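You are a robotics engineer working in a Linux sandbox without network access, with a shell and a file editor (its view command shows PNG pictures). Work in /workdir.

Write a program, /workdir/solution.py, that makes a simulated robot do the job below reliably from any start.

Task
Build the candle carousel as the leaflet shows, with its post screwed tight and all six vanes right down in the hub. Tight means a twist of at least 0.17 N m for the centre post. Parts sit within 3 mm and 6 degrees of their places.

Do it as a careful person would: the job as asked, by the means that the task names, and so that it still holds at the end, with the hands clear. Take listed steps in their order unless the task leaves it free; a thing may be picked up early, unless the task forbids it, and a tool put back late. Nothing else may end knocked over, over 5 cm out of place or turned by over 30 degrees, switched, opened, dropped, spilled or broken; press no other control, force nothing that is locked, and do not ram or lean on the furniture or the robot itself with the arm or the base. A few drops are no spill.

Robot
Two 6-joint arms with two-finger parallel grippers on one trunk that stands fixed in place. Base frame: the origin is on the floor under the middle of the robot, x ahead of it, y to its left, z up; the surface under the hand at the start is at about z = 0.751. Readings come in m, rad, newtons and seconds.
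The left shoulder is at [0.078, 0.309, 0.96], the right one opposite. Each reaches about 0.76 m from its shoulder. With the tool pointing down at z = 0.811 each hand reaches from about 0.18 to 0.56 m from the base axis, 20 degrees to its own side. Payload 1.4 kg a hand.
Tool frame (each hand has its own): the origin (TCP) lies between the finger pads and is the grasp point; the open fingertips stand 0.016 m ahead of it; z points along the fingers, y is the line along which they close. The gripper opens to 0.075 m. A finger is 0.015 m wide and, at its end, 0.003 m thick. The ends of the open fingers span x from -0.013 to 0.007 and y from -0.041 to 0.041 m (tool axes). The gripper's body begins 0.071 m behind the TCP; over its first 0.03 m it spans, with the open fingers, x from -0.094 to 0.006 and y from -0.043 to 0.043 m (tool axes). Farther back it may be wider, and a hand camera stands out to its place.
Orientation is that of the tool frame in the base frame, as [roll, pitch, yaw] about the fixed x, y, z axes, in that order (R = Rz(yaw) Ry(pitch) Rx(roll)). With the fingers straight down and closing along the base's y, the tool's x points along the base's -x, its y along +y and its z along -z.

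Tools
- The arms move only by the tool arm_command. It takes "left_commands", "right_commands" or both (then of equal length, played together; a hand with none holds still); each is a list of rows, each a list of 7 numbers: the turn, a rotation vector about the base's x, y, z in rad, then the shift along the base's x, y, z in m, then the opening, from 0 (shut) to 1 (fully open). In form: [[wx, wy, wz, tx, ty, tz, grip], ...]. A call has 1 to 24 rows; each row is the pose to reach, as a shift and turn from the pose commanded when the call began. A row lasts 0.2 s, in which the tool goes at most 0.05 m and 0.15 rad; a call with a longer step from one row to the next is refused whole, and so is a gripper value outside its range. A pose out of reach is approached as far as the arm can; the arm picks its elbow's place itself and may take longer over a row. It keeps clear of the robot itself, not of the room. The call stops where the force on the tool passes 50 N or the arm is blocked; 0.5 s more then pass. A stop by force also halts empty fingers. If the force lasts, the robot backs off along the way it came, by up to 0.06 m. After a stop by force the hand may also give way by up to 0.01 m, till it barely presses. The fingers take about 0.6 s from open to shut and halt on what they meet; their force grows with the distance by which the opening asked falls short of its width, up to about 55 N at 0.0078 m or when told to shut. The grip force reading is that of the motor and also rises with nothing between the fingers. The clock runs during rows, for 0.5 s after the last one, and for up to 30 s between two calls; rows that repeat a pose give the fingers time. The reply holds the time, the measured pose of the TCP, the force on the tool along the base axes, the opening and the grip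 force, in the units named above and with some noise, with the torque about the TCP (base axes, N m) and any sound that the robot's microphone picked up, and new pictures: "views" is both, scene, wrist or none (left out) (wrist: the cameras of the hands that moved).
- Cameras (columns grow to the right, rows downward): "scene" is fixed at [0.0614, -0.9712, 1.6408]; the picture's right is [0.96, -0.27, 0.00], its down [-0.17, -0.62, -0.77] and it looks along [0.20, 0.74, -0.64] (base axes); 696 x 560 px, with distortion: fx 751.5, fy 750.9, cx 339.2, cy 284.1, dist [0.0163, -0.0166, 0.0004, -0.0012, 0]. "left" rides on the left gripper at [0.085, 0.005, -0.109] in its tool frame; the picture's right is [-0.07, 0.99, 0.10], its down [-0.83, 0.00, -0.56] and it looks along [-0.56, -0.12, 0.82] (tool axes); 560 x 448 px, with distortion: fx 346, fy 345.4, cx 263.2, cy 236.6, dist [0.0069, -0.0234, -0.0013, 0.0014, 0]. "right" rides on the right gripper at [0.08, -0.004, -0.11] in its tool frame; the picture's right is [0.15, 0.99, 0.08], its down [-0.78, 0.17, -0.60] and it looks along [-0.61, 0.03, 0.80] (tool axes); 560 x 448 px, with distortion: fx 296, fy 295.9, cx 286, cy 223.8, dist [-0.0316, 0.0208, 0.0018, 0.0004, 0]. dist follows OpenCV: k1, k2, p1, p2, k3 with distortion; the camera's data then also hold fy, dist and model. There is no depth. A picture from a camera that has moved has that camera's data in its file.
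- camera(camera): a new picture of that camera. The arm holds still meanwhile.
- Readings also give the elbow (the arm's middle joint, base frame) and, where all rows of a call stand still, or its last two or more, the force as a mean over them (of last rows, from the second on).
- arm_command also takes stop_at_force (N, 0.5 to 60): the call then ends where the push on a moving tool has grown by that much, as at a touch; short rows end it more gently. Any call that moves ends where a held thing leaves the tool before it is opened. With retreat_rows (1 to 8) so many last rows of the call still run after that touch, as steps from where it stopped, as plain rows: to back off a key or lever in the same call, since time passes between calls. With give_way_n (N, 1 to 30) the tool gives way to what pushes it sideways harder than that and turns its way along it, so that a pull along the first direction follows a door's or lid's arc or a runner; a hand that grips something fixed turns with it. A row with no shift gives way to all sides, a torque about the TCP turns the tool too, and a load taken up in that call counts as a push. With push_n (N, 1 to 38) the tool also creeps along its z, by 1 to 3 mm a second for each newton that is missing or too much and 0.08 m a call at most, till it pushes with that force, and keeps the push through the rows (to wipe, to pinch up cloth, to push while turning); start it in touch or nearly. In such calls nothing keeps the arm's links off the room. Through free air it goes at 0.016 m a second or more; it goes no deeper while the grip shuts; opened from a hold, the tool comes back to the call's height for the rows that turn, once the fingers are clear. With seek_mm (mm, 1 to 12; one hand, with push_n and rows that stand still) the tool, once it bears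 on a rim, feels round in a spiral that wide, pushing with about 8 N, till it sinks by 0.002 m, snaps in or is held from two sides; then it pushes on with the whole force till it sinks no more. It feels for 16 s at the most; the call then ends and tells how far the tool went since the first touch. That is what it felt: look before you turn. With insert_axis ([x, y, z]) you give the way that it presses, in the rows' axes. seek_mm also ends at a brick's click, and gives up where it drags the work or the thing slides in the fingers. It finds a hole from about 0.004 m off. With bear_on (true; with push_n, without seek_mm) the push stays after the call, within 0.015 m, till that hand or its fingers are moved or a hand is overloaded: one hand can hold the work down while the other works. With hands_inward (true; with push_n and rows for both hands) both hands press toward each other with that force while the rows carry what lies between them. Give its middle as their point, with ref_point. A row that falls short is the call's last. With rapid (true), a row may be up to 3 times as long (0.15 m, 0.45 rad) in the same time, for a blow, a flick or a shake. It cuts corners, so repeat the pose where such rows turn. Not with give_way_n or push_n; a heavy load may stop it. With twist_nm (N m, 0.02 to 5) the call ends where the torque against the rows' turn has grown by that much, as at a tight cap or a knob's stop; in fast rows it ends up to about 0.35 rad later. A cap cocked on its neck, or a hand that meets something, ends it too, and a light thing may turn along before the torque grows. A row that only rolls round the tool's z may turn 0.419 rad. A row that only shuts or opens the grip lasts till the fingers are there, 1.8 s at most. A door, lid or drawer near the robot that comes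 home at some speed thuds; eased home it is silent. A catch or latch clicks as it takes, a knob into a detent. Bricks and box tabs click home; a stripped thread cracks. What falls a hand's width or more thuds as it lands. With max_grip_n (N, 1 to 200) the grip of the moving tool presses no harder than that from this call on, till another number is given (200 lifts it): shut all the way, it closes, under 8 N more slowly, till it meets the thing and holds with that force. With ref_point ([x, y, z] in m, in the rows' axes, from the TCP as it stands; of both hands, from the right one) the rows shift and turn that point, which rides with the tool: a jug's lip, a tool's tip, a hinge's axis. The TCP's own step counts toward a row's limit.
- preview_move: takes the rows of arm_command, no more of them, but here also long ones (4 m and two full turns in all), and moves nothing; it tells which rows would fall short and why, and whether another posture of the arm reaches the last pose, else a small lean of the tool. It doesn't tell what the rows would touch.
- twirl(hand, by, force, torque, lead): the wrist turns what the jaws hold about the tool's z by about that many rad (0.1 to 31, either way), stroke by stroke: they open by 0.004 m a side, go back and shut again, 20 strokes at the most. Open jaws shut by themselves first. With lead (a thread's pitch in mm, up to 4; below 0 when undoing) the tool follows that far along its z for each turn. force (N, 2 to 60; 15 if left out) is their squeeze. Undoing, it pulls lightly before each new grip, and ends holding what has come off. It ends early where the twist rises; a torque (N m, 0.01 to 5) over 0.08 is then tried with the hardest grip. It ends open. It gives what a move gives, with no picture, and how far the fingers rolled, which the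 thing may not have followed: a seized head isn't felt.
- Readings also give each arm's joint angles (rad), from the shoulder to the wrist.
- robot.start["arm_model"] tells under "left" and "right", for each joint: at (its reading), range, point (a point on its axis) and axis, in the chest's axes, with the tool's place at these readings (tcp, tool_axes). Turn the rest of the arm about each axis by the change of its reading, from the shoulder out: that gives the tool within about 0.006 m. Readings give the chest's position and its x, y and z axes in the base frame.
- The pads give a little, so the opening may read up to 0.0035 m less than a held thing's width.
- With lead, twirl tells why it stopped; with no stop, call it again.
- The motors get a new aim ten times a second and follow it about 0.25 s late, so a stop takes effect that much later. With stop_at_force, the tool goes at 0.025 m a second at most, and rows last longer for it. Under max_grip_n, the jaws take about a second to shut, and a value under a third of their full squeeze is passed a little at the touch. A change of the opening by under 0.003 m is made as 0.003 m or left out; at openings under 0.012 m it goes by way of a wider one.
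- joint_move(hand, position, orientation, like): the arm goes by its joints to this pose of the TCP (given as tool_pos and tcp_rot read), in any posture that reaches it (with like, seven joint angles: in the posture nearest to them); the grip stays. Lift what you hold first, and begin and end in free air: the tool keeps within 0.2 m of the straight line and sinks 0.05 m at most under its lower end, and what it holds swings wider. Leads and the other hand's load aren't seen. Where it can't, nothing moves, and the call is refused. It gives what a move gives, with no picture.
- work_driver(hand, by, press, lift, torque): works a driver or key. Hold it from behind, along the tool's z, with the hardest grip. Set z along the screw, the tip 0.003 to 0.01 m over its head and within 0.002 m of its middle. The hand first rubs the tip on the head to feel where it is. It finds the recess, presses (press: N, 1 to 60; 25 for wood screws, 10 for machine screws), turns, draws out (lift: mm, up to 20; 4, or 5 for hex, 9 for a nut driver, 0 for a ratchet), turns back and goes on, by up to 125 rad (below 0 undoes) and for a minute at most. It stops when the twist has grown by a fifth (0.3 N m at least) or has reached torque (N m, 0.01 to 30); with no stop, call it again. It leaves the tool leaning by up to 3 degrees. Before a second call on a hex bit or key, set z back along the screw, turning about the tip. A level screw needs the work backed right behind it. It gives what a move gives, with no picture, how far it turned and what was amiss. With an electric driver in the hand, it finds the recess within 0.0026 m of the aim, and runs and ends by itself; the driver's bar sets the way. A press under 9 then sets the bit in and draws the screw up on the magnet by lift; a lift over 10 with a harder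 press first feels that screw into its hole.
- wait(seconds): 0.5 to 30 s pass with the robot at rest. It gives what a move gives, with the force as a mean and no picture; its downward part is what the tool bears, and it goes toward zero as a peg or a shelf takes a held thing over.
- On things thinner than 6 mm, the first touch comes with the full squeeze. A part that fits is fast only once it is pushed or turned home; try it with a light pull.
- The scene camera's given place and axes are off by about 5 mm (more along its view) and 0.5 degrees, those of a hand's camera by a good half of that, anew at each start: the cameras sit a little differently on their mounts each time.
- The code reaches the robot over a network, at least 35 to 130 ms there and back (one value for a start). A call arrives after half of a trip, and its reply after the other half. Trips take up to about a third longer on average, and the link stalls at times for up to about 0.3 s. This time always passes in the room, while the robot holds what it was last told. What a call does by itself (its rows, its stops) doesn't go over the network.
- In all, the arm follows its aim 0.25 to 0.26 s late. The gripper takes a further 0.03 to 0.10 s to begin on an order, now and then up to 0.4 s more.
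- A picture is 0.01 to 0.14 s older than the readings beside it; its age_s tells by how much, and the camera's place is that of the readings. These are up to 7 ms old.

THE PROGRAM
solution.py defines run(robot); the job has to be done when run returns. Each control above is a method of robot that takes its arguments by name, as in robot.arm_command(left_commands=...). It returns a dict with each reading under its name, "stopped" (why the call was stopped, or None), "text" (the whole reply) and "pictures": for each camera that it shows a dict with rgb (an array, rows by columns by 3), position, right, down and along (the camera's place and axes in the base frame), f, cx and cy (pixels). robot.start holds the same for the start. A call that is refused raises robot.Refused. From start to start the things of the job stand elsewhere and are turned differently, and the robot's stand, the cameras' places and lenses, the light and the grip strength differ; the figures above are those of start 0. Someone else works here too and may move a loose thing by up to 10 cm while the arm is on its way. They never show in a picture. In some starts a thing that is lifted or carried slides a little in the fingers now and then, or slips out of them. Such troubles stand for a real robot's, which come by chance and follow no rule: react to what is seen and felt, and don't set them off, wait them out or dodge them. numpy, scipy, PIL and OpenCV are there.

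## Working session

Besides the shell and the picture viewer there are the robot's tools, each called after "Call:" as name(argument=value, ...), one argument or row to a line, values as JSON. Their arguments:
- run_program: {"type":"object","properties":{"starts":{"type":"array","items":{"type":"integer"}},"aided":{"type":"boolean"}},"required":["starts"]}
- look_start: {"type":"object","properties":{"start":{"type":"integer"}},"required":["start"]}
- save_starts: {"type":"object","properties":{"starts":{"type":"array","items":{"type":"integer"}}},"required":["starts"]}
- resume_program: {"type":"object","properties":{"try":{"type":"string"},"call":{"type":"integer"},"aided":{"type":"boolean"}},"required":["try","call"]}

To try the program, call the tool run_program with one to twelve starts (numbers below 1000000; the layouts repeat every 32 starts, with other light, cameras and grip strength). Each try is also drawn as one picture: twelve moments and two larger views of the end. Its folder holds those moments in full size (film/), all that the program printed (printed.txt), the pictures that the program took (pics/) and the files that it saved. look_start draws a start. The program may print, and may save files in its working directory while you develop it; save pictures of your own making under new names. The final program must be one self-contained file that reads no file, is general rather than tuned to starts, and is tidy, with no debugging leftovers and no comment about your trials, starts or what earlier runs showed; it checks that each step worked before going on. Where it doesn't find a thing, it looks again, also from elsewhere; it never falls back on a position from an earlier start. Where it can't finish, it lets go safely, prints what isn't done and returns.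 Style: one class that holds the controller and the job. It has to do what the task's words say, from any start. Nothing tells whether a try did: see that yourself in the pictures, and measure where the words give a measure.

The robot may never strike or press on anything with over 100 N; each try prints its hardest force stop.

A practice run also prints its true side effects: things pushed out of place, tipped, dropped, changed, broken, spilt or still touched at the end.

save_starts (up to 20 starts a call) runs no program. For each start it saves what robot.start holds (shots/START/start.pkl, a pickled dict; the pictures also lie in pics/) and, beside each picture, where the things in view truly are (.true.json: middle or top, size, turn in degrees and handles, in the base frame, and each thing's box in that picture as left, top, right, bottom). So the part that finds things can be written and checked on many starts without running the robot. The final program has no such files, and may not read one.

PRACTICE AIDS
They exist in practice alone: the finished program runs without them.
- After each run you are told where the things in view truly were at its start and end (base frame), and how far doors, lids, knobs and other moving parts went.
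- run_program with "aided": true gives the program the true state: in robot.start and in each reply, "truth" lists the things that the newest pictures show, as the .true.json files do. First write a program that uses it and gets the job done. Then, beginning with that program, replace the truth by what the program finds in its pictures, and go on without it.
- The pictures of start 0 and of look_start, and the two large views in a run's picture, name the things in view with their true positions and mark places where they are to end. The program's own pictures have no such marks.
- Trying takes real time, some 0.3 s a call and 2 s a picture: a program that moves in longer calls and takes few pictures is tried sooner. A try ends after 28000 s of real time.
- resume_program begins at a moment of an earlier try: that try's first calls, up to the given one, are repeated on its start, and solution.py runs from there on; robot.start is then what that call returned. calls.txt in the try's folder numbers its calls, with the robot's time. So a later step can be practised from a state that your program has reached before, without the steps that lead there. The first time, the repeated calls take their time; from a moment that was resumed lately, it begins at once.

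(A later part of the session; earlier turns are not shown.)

```bash
cd /workdir && wc -l src/*.py && cat src/m_class.py
```

```text
   151 src/a_geom.py
    85 src/b_shapes.py
   264 src/c_vision.py
    81 src/d_room.py
    89 src/e_search.py
    44 src/f_grasps.py
   383 src/m_class.py
   280 src/n_survey.py
   218 src/o_hands.py
   388 src/p_job.py
     4 src/q_run.py
  1987 total
# ---------------------------------------------------------------- the controller and the job

TABLE_GUESS = 0.751
TIGHT = 0.25
ATTEMPTS = 6
LEVERS = np.array([0.45, 0.45, 0.35, 0.25, 0.2, 0.12])
STIFFNESS = np.array([80, 80, 80, 10, 10, 10])
# Where a hand looks from: the arm's outward swing, its reach, the tool's lean and its turn.
TOUR = ((22, 0.31, 5, 0), (-18, 0.29, 0, 75), (-28, 0.32, 8, 0), (-25, 0.43, 16, 0),
        (-12, 0.45, 15, 80), (3, 0.41, 13, 0), (15, 0.45, 15, -70), (15, 0.29, 0, -80))
FIXTURES = ("leaflet", "post board", "vane board")
PERIODS = {"base": 90 * DEG, "hub": 60 * DEG}
FRICTION_LAG = np.array([2.9, 5.4, 5, 4.6, 4.4, 4.6]) * 1e-3
DITHER = np.array([7, 12.5, -12, 11, 10, 10]) * 1e-3

# The leaflet's steps. Seats are in the host's frame; a part's foot enters so far above its seat. The tool's
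# lean against the part's axis is given as least, best and most; squeeze and pushes are in newtons.
FITS = {"post": Record(seats=shift([WASHER_TOP * Z]), foot=0, entry=STUD_TOP - WASHER_TOP, leans=(15, 27, 70),
                       play=1.5, squeeze=40, pushes=(4, 9, 30)),
        "candle": Record(seats=shift(CUPS + CUP_FLOOR * Z), foot=0, entry=CUP_TOP - CUP_FLOOR, leans=(37, 48, 70),
                         play=2.2, squeeze=22, pushes=(3, 8, 15, 22, 30)),
        "hub": Record(seats=shift([148.2 * Z]), foot=0, entry=17.8, leans=(10, 27, 70),
                      play=1.8, squeeze=30, pushes=(2, 5, 10)),
        "vane": Record(seats=pose(np.arange(6)[:, None] * 60 * DEG * Z) @ shift([SLOT_R, 0, HUB_TOP - SLOT_DEPTH + TAB_DEPTH]),
                       foot=-TAB_DEPTH, entry=SLOT_DEPTH, leans=(-8, 22, 38),
                       play=1.2, squeeze=200, pushes=(8, 15, 22, 28, 33, 38))}


class Setback(Exception):
    """A step didn't work out."""


class Carousel:
    """Drives the two arms and builds the carousel."""

    def __init__(self, robot):
        self.robot = robot
        self.reply = robot.start
        self.left, self.right = self.arms = [self.make_arm(side) for side in ("left", "right")]
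        self.set_scale(1.06 * MM)
        self.table, self.bench, self.shelf = TABLE_GUESS, None, 0.48
        self.area = (PLACES[..., 0] > 0.25) & (abs(PLACES[..., 1]) < 0.4)
        self.fences = [block((0.2, -1, 0), (1, 1, self.table + 0.18)), block((0.62, -1, 0), (1, 1, self.table + 0.28)),
                       block((0.3, self.shelf, 0), (1, 1, 2))]
        self.base, self.hub = self.make_thing("base", shift(self.table * Z)), None
        self.things = []
        self.fitted = {kind: [] for kind in FITS}  # the seats that hold their parts
        self.started = self.last_started = None  # a part that stands in its seat but isn't home
        self.bias = np.eye(4)  # takes the watching arm's reckoning to the working arm's
        self.leeway = 0.0  # how far fingertips may be held up by what a part lies on
        self.letdowns = []  # tool poses of grasps that failed
        self.chance = np.random.default_rng(0)

    def make_arm(self, side):
        start = self.robot.start
        axis, hinge = np.array(start["arm_model"][side]["point"][:2])
        arm = Record(side=side, shoulder=np.r_[axis[:2], hinge[2]] + start["chest position"], offsets=np.zeros(6),
                     sag=0.0, droop=np.zeros(6), opening=OPEN, load=None, aiming=None, astray=False,
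                     push=0.0, white=np.ones(3, np.float32))
        arm.command, arm.meant = self.read_pose(arm), self.read_joints(arm)
        arm.told_mount = arm.mount = inv(arm.command) @ camera_pose(start["pictures"][side])
        return arm

    def set_scale(self, scale):
        self.scale, self.shapes, self.blocks = scale, part_shapes(scale), part_blocks(scale)
        self.grasps = {kind: part_grasps(kind, self.blocks[kind], scale) for kind in SITES}

    def make_thing(self, kind, T):
        return Record(kind=kind, shape=self.shapes[kind], blocks=self.blocks[kind], T=T)

    def spot(self, thing, point):
        """Where a point of a part, in its nominal millimetres, lies."""
        return apply(thing.T, np.asarray(point) * self.scale)

    def other(self, arm):
        return self.right if arm is self.left else self.left

    # ------------------------------------------------------------ readings

    def read_pose(self, arm):
        turn = Rotation.from_euler("xyz", self.reply[arm.side + "_tcp_rot"]).as_rotvec()
        return pose(turn, self.reply[arm.side + "_tool_pos"])

    def width(self, arm):
        return max(self.reply[arm.side + "_width"], 0.0)

    @staticmethod
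    def joint_errors(arm, q):
        """True less read joint angles: fixed offsets, and a sag that grows with each joint's lever."""
        _, elbow, knuckle, wrist = forward(arm.shoulder, q)
        elbow, knuckle, wrist = (norm((p - arm.shoulder)[..., :2], axis=-1) for p in (elbow, knuckle, wrist))
        levers = np.stack([0 * wrist, wrist, wrist - elbow, wrist - knuckle, 0 * wrist, 0 * wrist], -1)
        return arm.offsets + arm.sag * levers

    def reached(self, arm, q):
        """Where the tool truly is at these joint readings."""
        return forward(arm.shoulder, q + self.joint_errors(arm, q))[0]

    def joints(self, arm, T):
        """The joint readings that put the tool truly at T, and their slack."""
        q = inverse(arm.shoulder, T)[0]
        reached = norm(forward(arm.shoulder, q)[0][..., :3, 3] - T[..., :3, 3], axis=-1) < 1e-4
        q = q - self.joint_errors(arm, q - arm.offsets)
        slack = np.minimum(np.minimum(q - JOINT_LOW, JOINT_HIGH - q).min(-1), (q[..., 2] - 0.5) / 2)
        return q, np.where(reached, slack, -1.0)

    def read_joints(self, arm):
        return inverse(arm.shoulder, self.read_pose(arm))[0]

    def tool(self, arm):
        return self.reached(arm, self.read_joints(arm))

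    def aim(self, arm):
        """Where the tool is meant to be."""
        return self.reached(arm, arm.meant)

    # ------------------------------------------------------------ moving

    def send(self, arm, rows, **options):
        """Sends rows to one arm."""
        self.reply = self.robot.arm_command(**{arm.side + "_commands": rows}, **options)
        if arm.load:
            arm.load.T = self.tool(arm) @ arm.hold
        if self.reply["stopped"] or "short by" in self.reply["text"]:
            arm.astray, arm.meant, arm.push = True, self.read_joints(arm), 0.0
            raise Setback(self.reply["stopped"] or f"the {arm.side} arm fell short")

    def steady(self, arm):
        """Tells an arm that ended short of its rows to stay where it is, so that its command is known again."""
        if arm.astray:
            arm.command, arm.meant = self.read_pose(arm), self.read_joints(arm)
            place, turn, like = (self.reply[f"{arm.side}_{key}"] for key in ("tool_pos", "tcp_rot", "joint angles"))
            self.reply = self.robot.joint_move(hand=arm.side, position=place, orientation=turn, like=like)
            arm.astray = False

    def play(self, arm, rows, opening=None, extra=0.0):
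        """Leads the joints through these angles; extra is added to the command alone, to shake or to push."""
        arm.opening = arm.opening if opening is None else opening
        sent = rows - arm.droop + extra
        lead_in = self.spaced(arm, [inverse(arm.shoulder, arm.command)[0], sent[0]], 1.1)[:-1]
        poses = forward(arm.shoulder, np.vstack([lead_in, sent]).clip(JOINT_LOW - 0.02, JOINT_HIGH + 0.02))[0]
        while len(poses):
            turns = twist(poses @ inv(arm.command))[:, :3]
            count = min(24, np.argmax(np.r_[norm(turns, axis=1) > 2.8, True]))
            commands = np.c_[turns, poses[:, :3, 3] - arm.command[:3, 3], np.full(len(poses), arm.opening / OPEN)]
            self.send(arm, commands[:count].tolist())
            arm.command, poses = poses[count - 1], poses[count:]
        arm.meant = rows[-1]

    @staticmethod
    def give(arm, poses):
        """How far the joints give, at each pose, for each newton with which the load is pressed down."""
        levers = np.asarray(poses)[:, :3, :3] @ (arm.hold[:3, 3] if arm.load else 0 * Z)
        return np.array([jacobian(arm.shoulder, q) @ np.r_[np.cross(lever, -Z), -Z] / STIFFNESS
                         for q, lever in zip(inverse(arm.shoulder, np.asarray(poses))[0], levers)])

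    def follow(self, arm, poses, shake=0.0, press=0.0, lead=0.0):
        """Leads the tool through true poses, pressing its load down by so many newtons.

        Against the joints' friction, shake dithers them and lead aims ahead of each by its lag.
        """
        q, slack = self.joints(arm, np.asarray(poses))
        if slack.min() < -0.02:
            raise Setback(f"the {arm.side} arm can't reach where it has to go")
        ahead = lead * FRICTION_LAG * np.tanh(8 * unit(np.diff(q, axis=0, prepend=[arm.meant])))
        dither = ((-1.0) ** np.arange(len(q)) * shake)[:, None] * DITHER
        arm.push = np.ravel(press)[-1]
        self.play(arm, q, extra=ahead + dither + np.reshape(press, (-1, 1)) * self.give(arm, poses))

    def glide(self, arm, goal, pace, shake=0.0):
        """Goes straight to the goal, by pace metres a row."""
        start = self.aim(arm)
        count = int(apart(start, goal, 8 * pace / DEG, pace / MM)) + 1
        self.follow(arm, between(start, goal, np.arange(1, count + 1) / count), shake, lead=1 - shake / 2)

    def settle(self, arm, goal, within):
        """Comes to rest exactly at a goal close by: backs off and comes again, learning how the joints droop."""
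        back, point = goal @ shift(-0.005 * Z), 0 * Z
        if arm.load:
            back, point = shift(0.005 * Z) @ goal, arm.hold[:3, 3]
        q, behind = self.joints(arm, np.array([goal, back]))[0]
        sides = np.where(behind - q < -0.001, -1, 1)
        behind, droop = q + sides * abs(behind - q).clip(0.007), arm.droop
        for gain in (0.7, 0.5, 0.4, 0.3, 0.3, 0.3, 0.3, 0.3):
            rows = np.vstack([np.linspace(arm.meant, behind, 4)[1:], np.linspace(behind, q, 8)])
            self.play(arm, rows, extra=np.repeat([0.7, -1], [4, 7])[:, None] * sides * FRICTION_LAG)
            if norm((apply(self.tool(arm), point) - apply(goal, point)) * [1, 1, 0.4]) < within:
                return
            arm.droop = (arm.droop + gain * (self.read_joints(arm) - arm.meant)).clip(-0.02, 0.02)
        if abs(arm.droop).max() > 0.018:  # that is no droop: the hand bears on something
            arm.droop = droop
            self.play(arm, np.array([q] * 3))

    def grip(self, arm, opening, force=None):
        """Moves the fingers alone and tells how far apart they end."""
        arm.opening, options = opening, {"max_grip_n": force} if force else {}
        self.send(arm, [[0] * 6 + [opening / OPEN]] * (7 if force else 4), **options)
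        return self.width(arm)

    def arm_balls(self, arm, q, opening=None, loaded=True):
        """The arm, with what it holds, as balls at true joint angles: their places and radii."""
        T, elbow, knuckle, wrist = forward(arm.shoulder, q)
        balls = hand_balls(max(arm.opening, self.width(arm)) if opening is None else opening, arm.mount)
        if arm.load and loaded:
            dots = apply(arm.hold, block_dots(arm.load.blocks))
            balls = np.vstack([balls, np.c_[dots, np.zeros(len(dots))]])
        hand = balls[:, :3] @ np.swapaxes(T[:, :3, :3], 1, 2) + T[:, None, :3, 3]
        across = np.c_[-np.sin(q[:, 0]), np.cos(q[:, 0]), 0 * q[:, 0]]
        motor = wrist + 0.055 * unit(np.cross(wrist - knuckle, across))
        links = np.stack([motor, (wrist + knuckle) / 2, *np.linspace(knuckle, elbow, 6)], 1)
        return np.concatenate([hand, links], 1), np.r_[balls[:, 3], [0.04] * 8]

    def arm_blocks(self, arm, T):
        """The arm as an obstacle, with its tool at T."""
        places, radii = self.arm_balls(arm, inverse(arm.shoulder, T)[0][None], loaded=False)
        links = [column(r, p[2] - r, p[2] + r, p) for p, r in zip(places[0, -8:], radii[-8:] + 0.01)]
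        return placed(hand_blocks(self.width(arm)), T) + links

    def obstacles(self, arm, skip=()):
        blocks = [block((-1, -2, 0), (2, 2, self.table)), column(0.06, 0, 2, (-0.04, 0)),
                  block((-0.1, -0.48, 0), (0.155, 0.48, arm.shoulder[2] - 0.085)),
                  column(0.06, 0, arm.shoulder[2] + 0.1, arm.shoulder), *self.fences]
        for thing in self.things:
            if not any(thing is t for t in (arm.load, *skip)):
                blocks += placed(thing.blocks, thing.T)
        return blocks + self.arm_blocks(self.other(arm), self.aim(self.other(arm)))

    def clearance(self, arm, poses, opening=None, skip=(), loaded=True, blocks=None):
        """How far the arm stays from everything at each of these tool poses (up to 0.04 m)."""
        if len(poses) == 0:
            return np.zeros(0)
        places, radii = self.arm_balls(arm, inverse(arm.shoulder, poses)[0], opening, loaded)
        blocks = self.obstacles(arm, skip) if blocks is None else blocks
        return np.minimum(*[(distance(blocks, places[:, group], far) - radii[group]).min(1)
                            for group, far in ((radii <= 0, 0.04), (radii > 0, 0.08))])

    def travel(self, arm, goal, opening=None):
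        """Goes to the goal by a way that keeps well clear of everything."""
        rows = self.spaced(arm, self.route(arm, goal, max(arm.opening, self.width(arm), opening or 0)))
        self.play(arm, np.vstack([rows, rows[-1]]), opening)

    def route(self, arm, goal, opening):
        """Corners of a clear way, as joint angles: two trees of ways grow from its ends till they meet."""
        ends, blocks = np.array([self.aim(arm), goal]), self.obstacles(arm)
        rooms = self.clearance(arm, ends, opening, blocks=blocks)

        def advance(a, b):
            q = np.linspace(a, b, int(norm((b - a) * LEVERS) / 0.01) + 2)
            poses = self.reached(arm, q)
            gone = norm(poses[:, None, :3, 3] - ends[:, :3, 3], axis=2)
            wanted = np.minimum(0.024, (rooms - 0.003 + 0.15 * gone).min(1))
            tight = self.clearance(arm, poses, opening, blocks=blocks) < wanted
            return q[max(np.argmax(tight) - 2, 0)] if tight.any() else b

        def grow(tree, target):
            way = min(tree, key=lambda way: norm((way[-1] - target) * LEVERS))
            tree.append(way + [advance(way[-1], target)])
            return tree[-1][-1]

        roots = self.joints(arm, ends)[0]
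        trees, chance = [[[q]] for q in roots], self.chance
        hints = [roots[0], roots[1]] + [self.raised(arm, T, up * unit(Z - back * T[:3, 2]))
                                        for up in (0.05, 0.11, 0.18) for back in (0, 1, 9) for T in ends]
        for k in range(500):
            tree = trees[k % 2]
            middle = chance.dirichlet([1, 0.4]) @ [tree[chance.integers(len(tree))][-1], self.parked(arm)]
            target = hints[k] if k < len(hints) else middle + chance.normal(0, 0.06, 6) / LEVERS
            tip = grow(tree, target.clip(JOINT_LOW, JOINT_HIGH))
            if grow(trees[1 - k % 2], tip) is tip:
                break
        else:
            raise Setback(f"no clear way for the {arm.side} arm")
        rest, way = trees[0][-1][1:] + trees[1][-1][-2::-1], [roots[0]]
        while rest:
            k = next((k for k in range(len(rest) - 1, 0, -1) if advance(way[-1], rest[k]) is rest[k]), 0)
            way, rest = way + [rest[k]], rest[k + 1:]
        return way

    def raised(self, arm, T, by):
        """Joint angles for T shifted this far, drawn toward the shoulder as far as the reach demands."""
        inward = unit((arm.shoulder - T[:3, 3]) * [1, 1, 0])
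        back, lean = grid(np.arange(0, 0.21, 0.02), np.arange(0, 0.7, 0.15)).T
        poses = pose(lean[:, None] * np.cross(Z, inward)) @ T
        poses[:, :3, 3] = T[:3, 3] + by + back[:, None] * inward
        q, slack = self.joints(arm, poses)
        return q[np.argmin(back + 0.2 * lean + 9 * (slack < 0.02))].clip(JOINT_LOW + 0.02, JOINT_HIGH - 0.02)

    @staticmethod
    def spaced(arm, route, pace=1.0):
        """Rows along a route of joint angles, each no longer than the robot takes."""
        dense = np.vstack([np.linspace(a, b, 12) for a, b in zip(route, route[1:])])
        T = forward(arm.shoulder, dense)[0]
        steps = twist(inv(T[:-1]) @ T[1:])
        gone = np.r_[0, np.cumsum(np.maximum(norm(steps[:, :3], axis=1) / 0.13, norm(steps[:, 3:], axis=1) / 0.035))]
        at = np.linspace(0, gone[-1], int(gone[-1] / pace) + 2)[1:]
        return np.stack([np.interp(at, gone, column_) for column_ in dense.T], 1)

    def parked(self, arm):
        """Joint angles for waiting: drawn back, or with a load, high over the table."""
        outward = np.clip((self.shelf - 0.42) / 0.3, -0.1, 0.2) if arm is self.left else -0.2
        return np.array([0, 0.4, 1.05, 1.2, 0, 0] if arm.load else [outward, -0.1, 1.75, 1.2, 0, 0])

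    def park(self, arm):
        if norm(arm.meant - self.parked(arm)) > 0.01:
            self.travel(arm, self.reached(arm, self.parked(arm)))

    # ------------------------------------------------------------ looking

    def look(self, arm):
        """A new picture from the hand's camera, with its true pose and the grippers that may hide things."""
        view = make_view(self.robot.camera(camera=arm.side)["pictures"][arm.side], arm.white)
        view.arm, view.told, view.opening = arm, view.T @ inv(arm.told_mount), self.width(arm)
        other = self.other(arm)
        view.hands = [Record(shape=gripper_shape(view.opening)),
                      Record(shape=gripper_shape(self.width(other)), T=self.tool(other))]
        self.place_view(view)
        if arm.load:
            arm.load.T = view.tool @ arm.hold
        return view

    def place_view(self, view):
        view.tool = view.hands[0].T = self.reached(view.arm, inverse(view.arm.shoulder, view.told)[0])
        view.T = view.tool @ view.arm.mount

    def viewpoints(self, arm, target, ranges, leans=range(-15, 50, 15), gaze=20):
        """Reachable tool poses from which the camera sees the target, gaze degrees off the fingers' line."""
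        yaw, ahead, aside, far = grid(np.arange(-105, 106, 15) * DEG, np.array(leans) * DEG,
                                      np.arange(-45, 46, 15) * DEG, ranges).T
        poses = hand_turn(heading(target - arm.shoulder), ahead) @ pose(aside[:, None] * X) @ pose(yaw[:, None] * Z)
        seen_at = arm.mount[:3, 3] + far[:, None] * [-np.sin(gaze * DEG), 0, np.cos(gaze * DEG)]
        poses = shift(target) @ poses @ shift(-seen_at)
        return poses[self.joints(arm, poses)[1] > 0.06]

    def choose(self, arm, poses, costs, room=0.02, **options):
        """The cheapest of the poses that leaves this much room."""
        for batch in np.array_split(poses[np.argsort(costs)], len(poses) // 60 + 1):
            clear = batch[self.clearance(arm, batch, **options) > room]
            if len(clear):
                return clear[0]
        raise Setback(f"no room for the {arm.side} arm")

    def watch(self, arm, target, bulk, height, sweep):
        """Takes this arm's camera to where it sees the target freely, across the other camera's line of sight.

        It looks down by about height degrees, with the part's bulk in the picture and no candle behind the target,
        and it keeps clear of the other tool's sweep.
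        """
        other = self.other(arm)
        poses = np.vstack([self.viewpoints(arm, target, [0.17, 0.21, 0.26, 0.32], range(0, 100, 12), gaze)
                           for gaze in (12, 22)])
        cameras = poses @ arm.mount
        toward = cameras[:, :3, 3] - target
        crossing = heading(toward) - heading((self.aim(other) @ other.mount)[:3, 3] - target)
        costs = (abs(angle(toward, Z) - (90 - height) * DEG) + 3 * (1 - abs(np.sin(crossing)))
                 + 4 * norm(toward, axis=1) + 0.5 * norm((self.joints(arm, poses)[0] - arm.meant) * LEVERS, axis=1))
        for point in (target, bulk):
            ray = (inv(cameras) @ np.r_[point, 1])[:, :3]
            x, _, z = arm.mount[:3, :3] @ ray.T
            costs += 4 * (abs(ray[:, 1]) / ray[:, 2] - 0.4).clip(0) + 4 * (-x / z - 0.55).clip(0, 0.2)
        lines = target + unit(toward)[:, None] * np.arange(0.02, 0.2, 0.008)[:, None]
        costs += 100 * (0.008 - distance(self.obstacles(arm, [other.load])[1:], lines, 0.008).min(1))
        behind = target + 0.04 * Z - unit(toward * [1, 1, 0])[:, None] * np.arange(0.03, 0.12, 0.008)[:, None]
        costs += 100 * (0.025 - distance(placed(self.base.blocks, self.base.T), behind, 0.025).min(1))
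        blocks = self.obstacles(arm) + [b for T in sweep for b in self.arm_blocks(other, T)]
        self.travel(arm, self.choose(arm, poses, costs, 0.024, opening=OPEN, blocks=blocks), OPEN)
        self.bias = np.eye(4)

    def find_fingers(self, arm, views):
        """Corrects the camera's place on the hand, and its white balance, by the look of the open fingers."""
        places, greys = [], []
        for view in views:
            fingers = Record(shape=view.hands[0].shape, T=view.tool, doubt=doubt(0.06, 0.06, 3))
            fit([Record(**{**vars(view), "hands": []})], [fingers])
            places.append(twist(inv(fingers.T) @ view.tool))
            inside = cv2.erode(silhouette(view, [fingers], "dark"), np.ones((9, 9), np.uint8))
            greys.append(np.median(view.rgb[inside > 0], axis=0))
        arm.seen_mount = arm.mount = pose(*np.median(places, axis=0).reshape(2, 3)) @ arm.mount
        grey = np.mean(greys, axis=0)
        arm.white = (grey / grey.mean()).astype(np.float32)
        for view in views:
            view.maps = colour_maps(view.rgb, arm.white)
            self.place_view(view)
```

```bash
cd /workdir && cat src/p_job.py src/q_run.py && cat ed.py mk.sh x1.py
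```

```text
    # ------------------------------------------------------------ moving the stand

    def handles(self, thing, sites, leans, round_=True, play=0.018):
        """Offers, for the free arms, to hold a standing thing by these sites (frame in the thing, site)."""
        offers = []
        for T, site in sites:
            grasps = make_grasps(site, self.scale, round_, leans, play)
            grasps.T, grasps.costs = T @ grasps.T, grasps.costs + abs(grasps.lean - 22) / 40
            offers += [(arm, thing, grasps) for arm in self.arms if not arm.load]
        return offers

    def stand_handles(self):
        if self.fitted["post"]:
            return self.handles(self.base, [(self.seats("post")[0], SITES["post"][0])], (15, 60))
        return self.handles(self.base, [(np.eye(4), (cup + 27 * Z, 0, 2 * CUP_R, 4, 0)) for cup in CUPS], (0, 45))

    def shove(self, grasp, moves):
        """Leads what the fingers are round through these moves, and leaves it there."""
        arm = grasp.arm
        self.follow(arm, moves[np.r_[:len(moves), -1, -1]] @ self.aim(arm), lead=1)
        self.let_go(arm)
        grasp.thing.T = self.aim(arm) @ shift(0.035 * Z) @ inv(grasp.T)
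        self.locate(arm, grasp.thing)
        self.park(arm)

    def place_stand(self, gain=0.01):
        """Slides the base to where the arms reach it best, if that is better by this much; tells whether it did."""
        here, radius = self.base.T[:3, 3], BASE_R * self.scale
        places = here + np.vstack([0 * Z, grid(*[np.arange(-0.2, 0.201, 0.01)] * 2, [0])])
        others = [thing for thing in self.things if thing not in self.stand()]
        blocks = [b for thing in others for b in placed(thing.blocks, thing.T)]
        room = distance(blocks, np.linspace(here, places, 12) + 0.004 * Z, 0.2) - radius
        deep = apply(inv(self.bench), places)[:, 0]
        near = np.min([norm((places - middle(thing))[:, :2], axis=1) for thing in others], axis=0)
        left, right = (norm((places - arm.shoulder)[:, :2], axis=1) for arm in self.arms)
        farther, nearer = np.maximum(left, right), np.minimum(left, right + 0.04)
        costs = (0.6 * farther.clip(0.43) + farther.clip(0.57) + 1.2 * nearer.clip(0.45)
                 + (0.35 - places[:, 0]).clip(0) + 1.3 * (0.11 - deep).clip(0) + 5 * (radius + 0.02 - deep).clip(0)
                 + (0.15 - near).clip(0) + (0.025 - room[-1]).clip(0) + 0.05 * norm(places - here, axis=1))
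        best = np.argmin(costs + (room.min(0) < min(0.012, room[0, 0] - 1 * MM)))
        if costs[best] > costs[0] - gain or self.hub or self.started:
            return False
        moves = shift(np.linspace(0, 1, 22)[:, None] * (places[best] - here))
        grasp = self.reach_for(self.stand_handles(), moves[[10, -1]])
        self.take(grasp, 40)
        self.shove(grasp, moves)
        return True

    def swing(self, by, start=0.0, pace=6):
        """Moves that turn clockwise about the post, from start by this many degrees."""
        turns = start + np.linspace(0, by, int(abs(by) / pace) + 2)[1:, None]
        return about(self.base.T[:3, 3], -turns * DEG * Z)

    def turn_stand(self):
        """Turns the stand by its post, to bring another cup within reach."""
        moves = self.swing(45)
        grasp = self.reach_for(self.stand_handles(), moves[-1:])
        self.take(grasp, 40)
        self.shove(grasp, moves)

    def askew(self, arm, poses):
        """How far these tool poses face off the heading in which vanes are fitted and watched best."""
        return wrap(heading(-poses[:, :3, 0]) - 0.6 * heading(self.base.T[:3, 3] - arm.shoulder))

    def turn_hub(self, arm, grasp, within):
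        """Turns the hub, with shut fingers set behind a vane, till a free slot suits this arm with this grasp."""
        for _ in range(7):
            turns = self.askew(arm, self.hub.T @ self.seats("vane")[self.free_seats("vane")] @ grasp) / DEG
            off, way = abs(turns).min(), np.sign(turns[abs(turns).argmin()])
            if off < within or not self.fitted["vane"]:
                break
            gaps = pose(way * 30 * DEG * Z) @ self.seats("vane")[self.fitted["vane"]]
            offers = self.handles(self.hub, [(T, ((19, 0, 0), 0, 0, 1, 0)) for T in gaps], (0, 45), play=1 * MM)
            by, idle = way * min(off + within / 2 * (len(turns) > 1), 65), way * 17
            moves = np.vstack([self.swing(by + idle, pace=2.5), self.swing(-idle, by + idle)])
            self.shove(self.reach_for(offers, moves[-4::-12]), moves)

    # ------------------------------------------------------------ fitting

    def host(self, kind):
        return self.hub if kind == "vane" else self.base

    def seats(self, kind):
        seats = FITS[kind].seats.copy()
        seats[:, :3, 3] *= self.scale
        return seats

    def free_seats(self, kind):
        return [k for k in range(len(FITS[kind].seats)) if k not in self.fitted[kind]]

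    def lacking(self, kind):
        """How many parts of this kind are still loose."""
        return len(self.free_seats(kind)) - bool(self.started and self.started.kind == kind)

    def choose_seat(self, arm):
        """Gives the load the free seat that the arm reaches best; tells whether there is one."""
        part, kind = arm.load, arm.load.kind
        numbers, spins = grid(self.free_seats(kind), [0] if kind == "vane" else range(0, 360, 10)).astype(int).T
        seats = self.seats(kind)[numbers] @ pose(spins[:, None] * DEG * Z)
        home = self.host(kind).T @ seats @ inv(arm.hold)
        stops = [home, shift((FITS[kind].entry * self.scale + 0.014) * Z) @ home, home @ shift(-0.03 * Z)]
        stops += [self.swing(60)[-1] @ home] * (kind == "post")
        costs = self.rate(arm, stops, arm.grasp.width + 0.009, least=0.002 if kind == "vane" else 0.006)
        costs += (kind == "vane") * abs(self.askew(arm, home))
        part.number, part.seat = numbers[costs.argmin()], seats[costs.argmin()]
        self.log = costs.min()  # dev
        return costs.min() < np.inf

    def over_seat(self, arm, height):
        """The tool's pose that holds the load this high above its seat."""
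        return self.host(arm.load.kind).T @ arm.load.seat @ shift(height * Z) @ inv(arm.hold)

    def bring_over(self, arm, height):
        """Carries the load over a free seat; where it reaches none, the other hand turns one toward it."""
        host = self.host(arm.load.kind)
        for _ in range(10):
            if self.choose_seat(arm):
                goal = self.over_seat(arm, height)
                self.travel(arm, goal)
                self.see_hold(arm)
                self.locate(arm, host)
                if apart(goal, self.over_seat(arm, height), 12, 15) < 1:
                    return
            else:
                self.park(arm)
                if host is self.hub:
                    self.turn_hub(arm, inv(arm.hold), 15)
                elif not self.place_stand():
                    self.turn_stand()
        arm.grasp.relays = 1
        raise Setback(f"no seat can be reached with the {arm.load.kind}")

    def watch_seat(self, arm, part):
        """Has the other hand watch the seat, clear of where this one will go and of where it is told to go to push."""
        fit_, seat = FITS[part.kind], self.host(part.kind).T @ part.seat
        homes = (seat @ inv(part.T) @ self.aim(arm))[None]
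        if part.kind == "post":
            homes = self.swing(90)[::3] @ self.aim(arm)
        q, give = inverse(arm.shoulder, homes)[0], self.give(arm, homes)
        sweep = forward(arm.shoulder, np.vstack(np.linspace(q, q + fit_.pushes[-1] * give, 3)))[0]
        mouth = apply(seat, (fit_.foot + fit_.entry) * self.scale * Z)
        self.watch(self.other(arm), mouth, apply(seat, part.shape.pieces[0].centre), 12 if part.kind == "hub" else 22, sweep)

    def measure(self, arm, part):
        """Sees with both cameras how the part stands to its seat: its height, its foot's miss and its skew."""
        views, host, tries = [self.look(arm), self.look(self.other(arm))], self.host(part.kind), []
        part.doubt = doubt(6, 6 if part.kind in ("vane", "hub") else 0.1, 4)
        host.doubt = doubt(0.5, 10, 6, 4) if host is self.base else doubt(3, 10, 6, 4)
        for bend in (0, -5, 5, -10):  # a push bends the arm, unseen by its readings
            move = shift(bend * MM * Z)
            things = [Record(**{**vars(part), "T": part.T if arm.load else move @ part.T}),
                      Record(**{**vars(host), "T": move @ host.T})]
            aside = Record(**{**vars(views[1]), "T": move @ self.bias @ views[1].T})
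            fitted = fit([views[0], aside], things, self.around(part, host), ROUGH[:1] + ROUGH, (0.6 * DEG, 3 * MM))
            tries.append((*things, fitted))
            if min(thing.match for thing in things) > 0.82:
                break
        seen, seen_host, fitted = max(tries, key=lambda t: t[0].match * t[1].match)
        self.log = fitted, seen, seen_host  # dev
        if min(seen.match, seen_host.match) < 0.5:
            raise Setback(f"the {part.kind} or its seat isn't where it should be")
        part.T, host.T, self.bias = seen.T, seen_host.T, fitted[1].T @ inv(views[1].T)
        if arm.load:
            arm.hold = inv(views[0].tool) @ part.T
        off = inv(host.T @ part.seat) @ part.T
        foot = apply(off, FITS[part.kind].foot * self.scale * Z)
        skew = norm(twist(off)[:3]) if part.kind == "vane" else angle(off[:3, 2], Z)
        return Record(height=off[2, 3], miss=norm(foot[:2]), skew=skew)

    def line_up(self, arm, height):
        """Brings the load exactly over its seat, at this height."""
        for above in (0.003, 0, 0, 0, 0):
            self.settle(arm, self.over_seat(arm, height + above), (2 if above else 0.5) * MM)
            off = self.measure(arm, arm.load)
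            if not above and off.miss < 0.4 * FITS[arm.load.kind].play * MM and off.skew < 1.5 * DEG:
                break

    def start_part(self, arm):
        """Lines the load up over its seat under the other hand's camera, and lowers it into the seat's mouth."""
        part = arm.load
        entry = FITS[part.kind].entry * self.scale
        self.bring_over(arm, entry + 0.016)
        self.watch_seat(arm, part)
        self.measure(arm, part)
        for _ in range(3):
            self.line_up(arm, entry + 0.003)
            above = self.aim(arm)
            self.glide(arm, self.over_seat(arm, entry - 0.005), 0.0005)
            off = self.measure(arm, part)
            if off.miss < FITS[part.kind].play * MM and off.height < entry + 1 * MM:
                self.started = self.last_started = part
                part.fellows = len(self.loose(part.kind))
                return
            self.glide(arm, shift(0.008 * Z) @ above, 0.001)
            self.measure(arm, part)
        raise Setback(f"the {part.kind} missed its seat")

    def ease_off(self, arm):
        """Takes the push away without moving the tool; returns how its readings spring back as the arm unbends."""
        before = self.tool(arm)
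        for count in (8, 3):
            parts = np.linspace(0, 1, count)
            self.follow(arm, between(self.aim(arm), self.tool(arm), parts), 0, arm.push * (1 - parts))
        return self.tool(arm) @ inv(before)

    def push_home(self, arm):
        """Pushes the load down, harder each time, till it is seen to sit or to jam."""
        part, host, height = arm.load, self.host(arm.load.kind), np.inf
        self.grip(arm, 0, FITS[part.kind].squeeze)
        self.measure(arm, part)
        for push in FITS[part.kind].pushes:
            parts = (np.arange(1, 21) / 14).clip(0, 1)
            self.follow(arm, between(self.aim(arm), self.over_seat(arm, -1 * MM), parts),
                        np.r_[[0.5] * 16, 0.3, 0, 0, 0], arm.push + parts * (push - arm.push))
            off = self.measure(arm, part)
            stalled = off.height > height - 0.3 * MM
            jammed = off.miss > 3 * MM or stalled and off.skew > 5 * DEG
            if off.height < (1 if stalled else 0.3) * MM or jammed:
                break
            height = off.height
        spring = self.ease_off(arm)
        host.T, self.bias = spring @ host.T, spring @ self.bias

    def twist_felt(self, arm):
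        """The torque about the post with which it resists the hand."""
        force, torque = (np.array(self.reply[f"{arm.side}_ft_{key}"]) for key in ("force", "torque"))
        return (torque + np.cross(self.tool(arm)[:3, 3] - self.base.T[:3, 3], force))[2]

    def tighten(self, arm, stroke):
        """Turns the post while pressing the base onto the table, till it resists; returns the greatest twist."""
        start, push, twists = self.aim(arm), FITS["post"].pushes[-1], []
        self.follow(arm, [start] * 8, 0, np.linspace(0, push, 8))
        for turned in range(0, stroke, 4):
            share = 1 if turned < stroke / 2 else 0.6  # fingers that slip turn harder under less push
            self.follow(arm, self.swing(4, turned)[[-1] * 3] @ start, 0, share * push)
            twists.append(self.twist_felt(arm))
            if twists[-1] > 0.55 or sum(felt > 0.3 for felt in twists) > 3:
                break
        self.log = twists  # dev
        self.ease_off(arm)
        return max(twists)

    def stroke(self, arm, by, push):
        """Turns the post clockwise under a light push; returns the twist at the end."""
        poses = self.swing(by) @ self.aim(arm)
        self.follow(arm, poses[np.r_[:len(poses), -1, -1, -1]], 0, push * np.arange(1, len(poses) + 4).clip(0, 3) / 3)
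        felt = self.twist_felt(arm)
        self.log = [felt]  # dev
        self.ease_off(arm)
        return felt

    def screw_home(self, post):
        """Screws the post down stroke by stroke, then tightens it; returns the arm."""
        offers = self.handles(post, [(np.eye(4), SITES["post"][0])], (15, 60))
        by = next((by for by in (80, 60) if self.best_grasp(offers, self.swing(by + 10)[-1:])), 40)
        grasp = self.reach_for(offers, self.swing(by + 10)[-1:])
        arm, hard, first = grasp.arm, False, shift(-post.T[:3, 3]) @ self.aim(grasp.arm)
        self.watch_seat(arm, post)
        off = self.measure(arm, post)
        for _ in range(2400 // by):
            before = self.base.T
            self.take(grasp, 200 if hard else 30)
            felt = self.tighten(arm, by) if hard else self.stroke(arm, by, FITS["post"].pushes[1])
            self.grip(arm, grasp.opening)
            arm.load = None
            self.locate(arm, self.base)
            post.T = self.base.T @ post.seat @ shift(off.height * Z)
            off = self.measure(arm, post)
            if hard and felt > TIGHT and off.height < 1 * MM:
                return arm
            hard = felt > 0.13 or abs(wrap(heading(self.base.T[:3, 0]) - heading(before[:3, 0]), np.pi / 2)) > 6 * DEG
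            goal = shift(post.T[:3, 3]) @ first
            self.follow(arm, self.swing(-by, by) @ goal)
            self.settle(arm, goal, 1.2 * MM)
        raise Setback("the post doesn't come tight")

    def fetch(self, kind):
        """Gets a part into a hand by a grasp with which it can be fitted; returns the arm."""
        arm = next((arm for arm in self.arms if arm.load), None)
        if not arm:
            self.place_stand(0.025)
            arm = self.pick(kind)
        for _ in range(5):
            if not arm.grasp.relays:
                return arm
            arm = self.hand_over(arm)
        raise Setback(f"no hand gets the {kind} the right way round")

    def take_again(self, part):
        """Takes hold of a part that stands in its seat, and has the other hand watch; returns the arm."""
        fit_, is_vane = FITS[part.kind], part.kind == "vane"
        sites = [((x, 0, 3.5), 0, 3.8, 5, x / 3) for x in (3, 7, 11)] if is_vane else SITES[part.kind][:1]
        offers = self.handles(part, [(np.eye(4), site) for site in sites], fit_.leans[::2], not is_vane, 0.011)
        grasp = self.reach_for(offers)
        self.watch_seat(grasp.arm, part)
        self.measure(grasp.arm, part)
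        self.settle(grasp.arm, part.T @ grasp.T, 0.8 * MM)
        self.take(grasp, fit_.squeeze)
        return grasp.arm

    def install(self, kind):
        """Fetches a part, fits it and checks that it sits. After a setback it goes on from where things stand."""
        arm = None
        if not self.started:
            arm = self.fetch(kind)
            self.start_part(arm)
        part = self.started
        if kind == "post":
            if arm:
                self.stroke(arm, 60, FITS[kind].pushes[0])
                self.let_go(arm, 0.018)
                self.park(self.other(arm))
            arm = self.screw_home(part)
        else:
            arm = arm or self.take_again(part)
            self.push_home(arm)
        self.let_go(arm)
        off = self.measure(arm, part)
        if off.height > 1.5 * MM or off.miss > 2 * MM or off.skew > 8 * DEG:
            raise Setback(f"the {kind} doesn't sit right down")
        self.fitted[kind].append(part.number)
        self.started = self.last_started = None
        if kind == "hub":
            self.hub = part
        else:
            host = self.host(kind)
            host.shape = joined(host.shape, part.shape, part.seat)
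            host.blocks = host.blocks + placed(part.blocks, part.seat)
            self.things.remove(part)
        self.park(self.other(arm))
        self.park(arm)

    # ------------------------------------------------------------ the job

    def free_hands(self, keep):
        """After a setback: lets go of what stands, lifts away what is carried and, unless it is kept, sets it down."""
        self.reply = self.robot.wait(seconds=1.5)
        for arm in self.arms:
            try:
                self.steady(arm)
            except self.robot.Refused:
                self.park(self.other(arm))
                self.steady(arm)
            if arm.aiming is not None:
                self.letdowns.append(arm.aiming)
            carried = arm.load and arm.load not in (*self.stand(), self.other(arm).load) and self.holds(arm)
            if not carried and (arm.load or arm.aiming is not None):
                self.let_go(arm)
            arm.aiming = None
        for arm in sorted(self.arms, key=lambda arm: bool(arm.load)):
            if arm.load and not keep:
                self.put_down(arm)
            self.park(arm)

    def persist(self, task, *arguments):
        """Does a task; after each setback it frees the hands, looks again and has another go."""
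        for attempt in range(ATTEMPTS):
            try:
                if attempt:
                    self.free_hands(keep=attempt % 2)
                    if self.bench is not None:
                        self.survey(1.5)
                return task(*arguments)
            except (Setback, self.robot.Refused) as why:
                print(f"Setback: {why}.")
                self.on_setback()  # dev
        raise Setback("no further way to try")

    def give_up(self):
        """Frees the hands as far as that can be done safely."""
        for _ in range(3):
            try:
                return self.free_hands(keep=False)
            except (Setback, self.robot.Refused) as why:
                print(f"The hands aren't clear yet: {why}.")

    def build(self):
        try:
            for task in (self.get_bearings, self.place_stand, self.tune_arms):
                self.persist(task)
            for kind, fit_ in FITS.items():
                while len(self.fitted[kind]) < len(fit_.seats):
                    self.persist(self.install, kind)
            print("The carousel is built.")
        except Setback:
            left = {kind: len(fit_.seats) - len(self.fitted[kind]) for kind, fit_ in FITS.items()}
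            print("Not done. Still to fit:", ", ".join(f"{count} {kind}" for kind, count in left.items() if count))
            self.give_up()


def run(robot):
    Carousel(robot).build()
import glob
def sub(a,b,n=1):
    F=[f for f in sorted(glob.glob('/workdir/src/*.py'))+['/workdir/dev.py'] if a in open(f).read()]
    assert len(F)==1,(F,a)
    s=open(F[0]).read();assert n!=1 or s.count(a)==1,(s.count(a),a);open(F[0],'w').write(s.replace(a,b))
def redef(name,new,cls=True):
    import re
    ind='    ' if cls else ''
    for f in sorted(glob.glob('/workdir/src/*.py')):
        s=open(f).read();m=re.search(r'^(%s@staticmethod\n)?%sdef %s\(.*?\n(?=\n*(%s\S|\S|\Z))'%(ind,ind,name,ind),s,re.S|re.M)
        if m:open(f,'w').write(s[:m.start()]+new.strip('\n')+'\n'+s[m.end():] if new else s[:m.start()]+s[m.end():].lstrip('\n'));return
    raise KeyError(name)
#!/bin/sh
cd /workdir; cat src/[a-y]_*.py dev.py $1 > solution.py; python3 -m py_compile solution.py
def run(robot):
    go(robot,limit=6)
```

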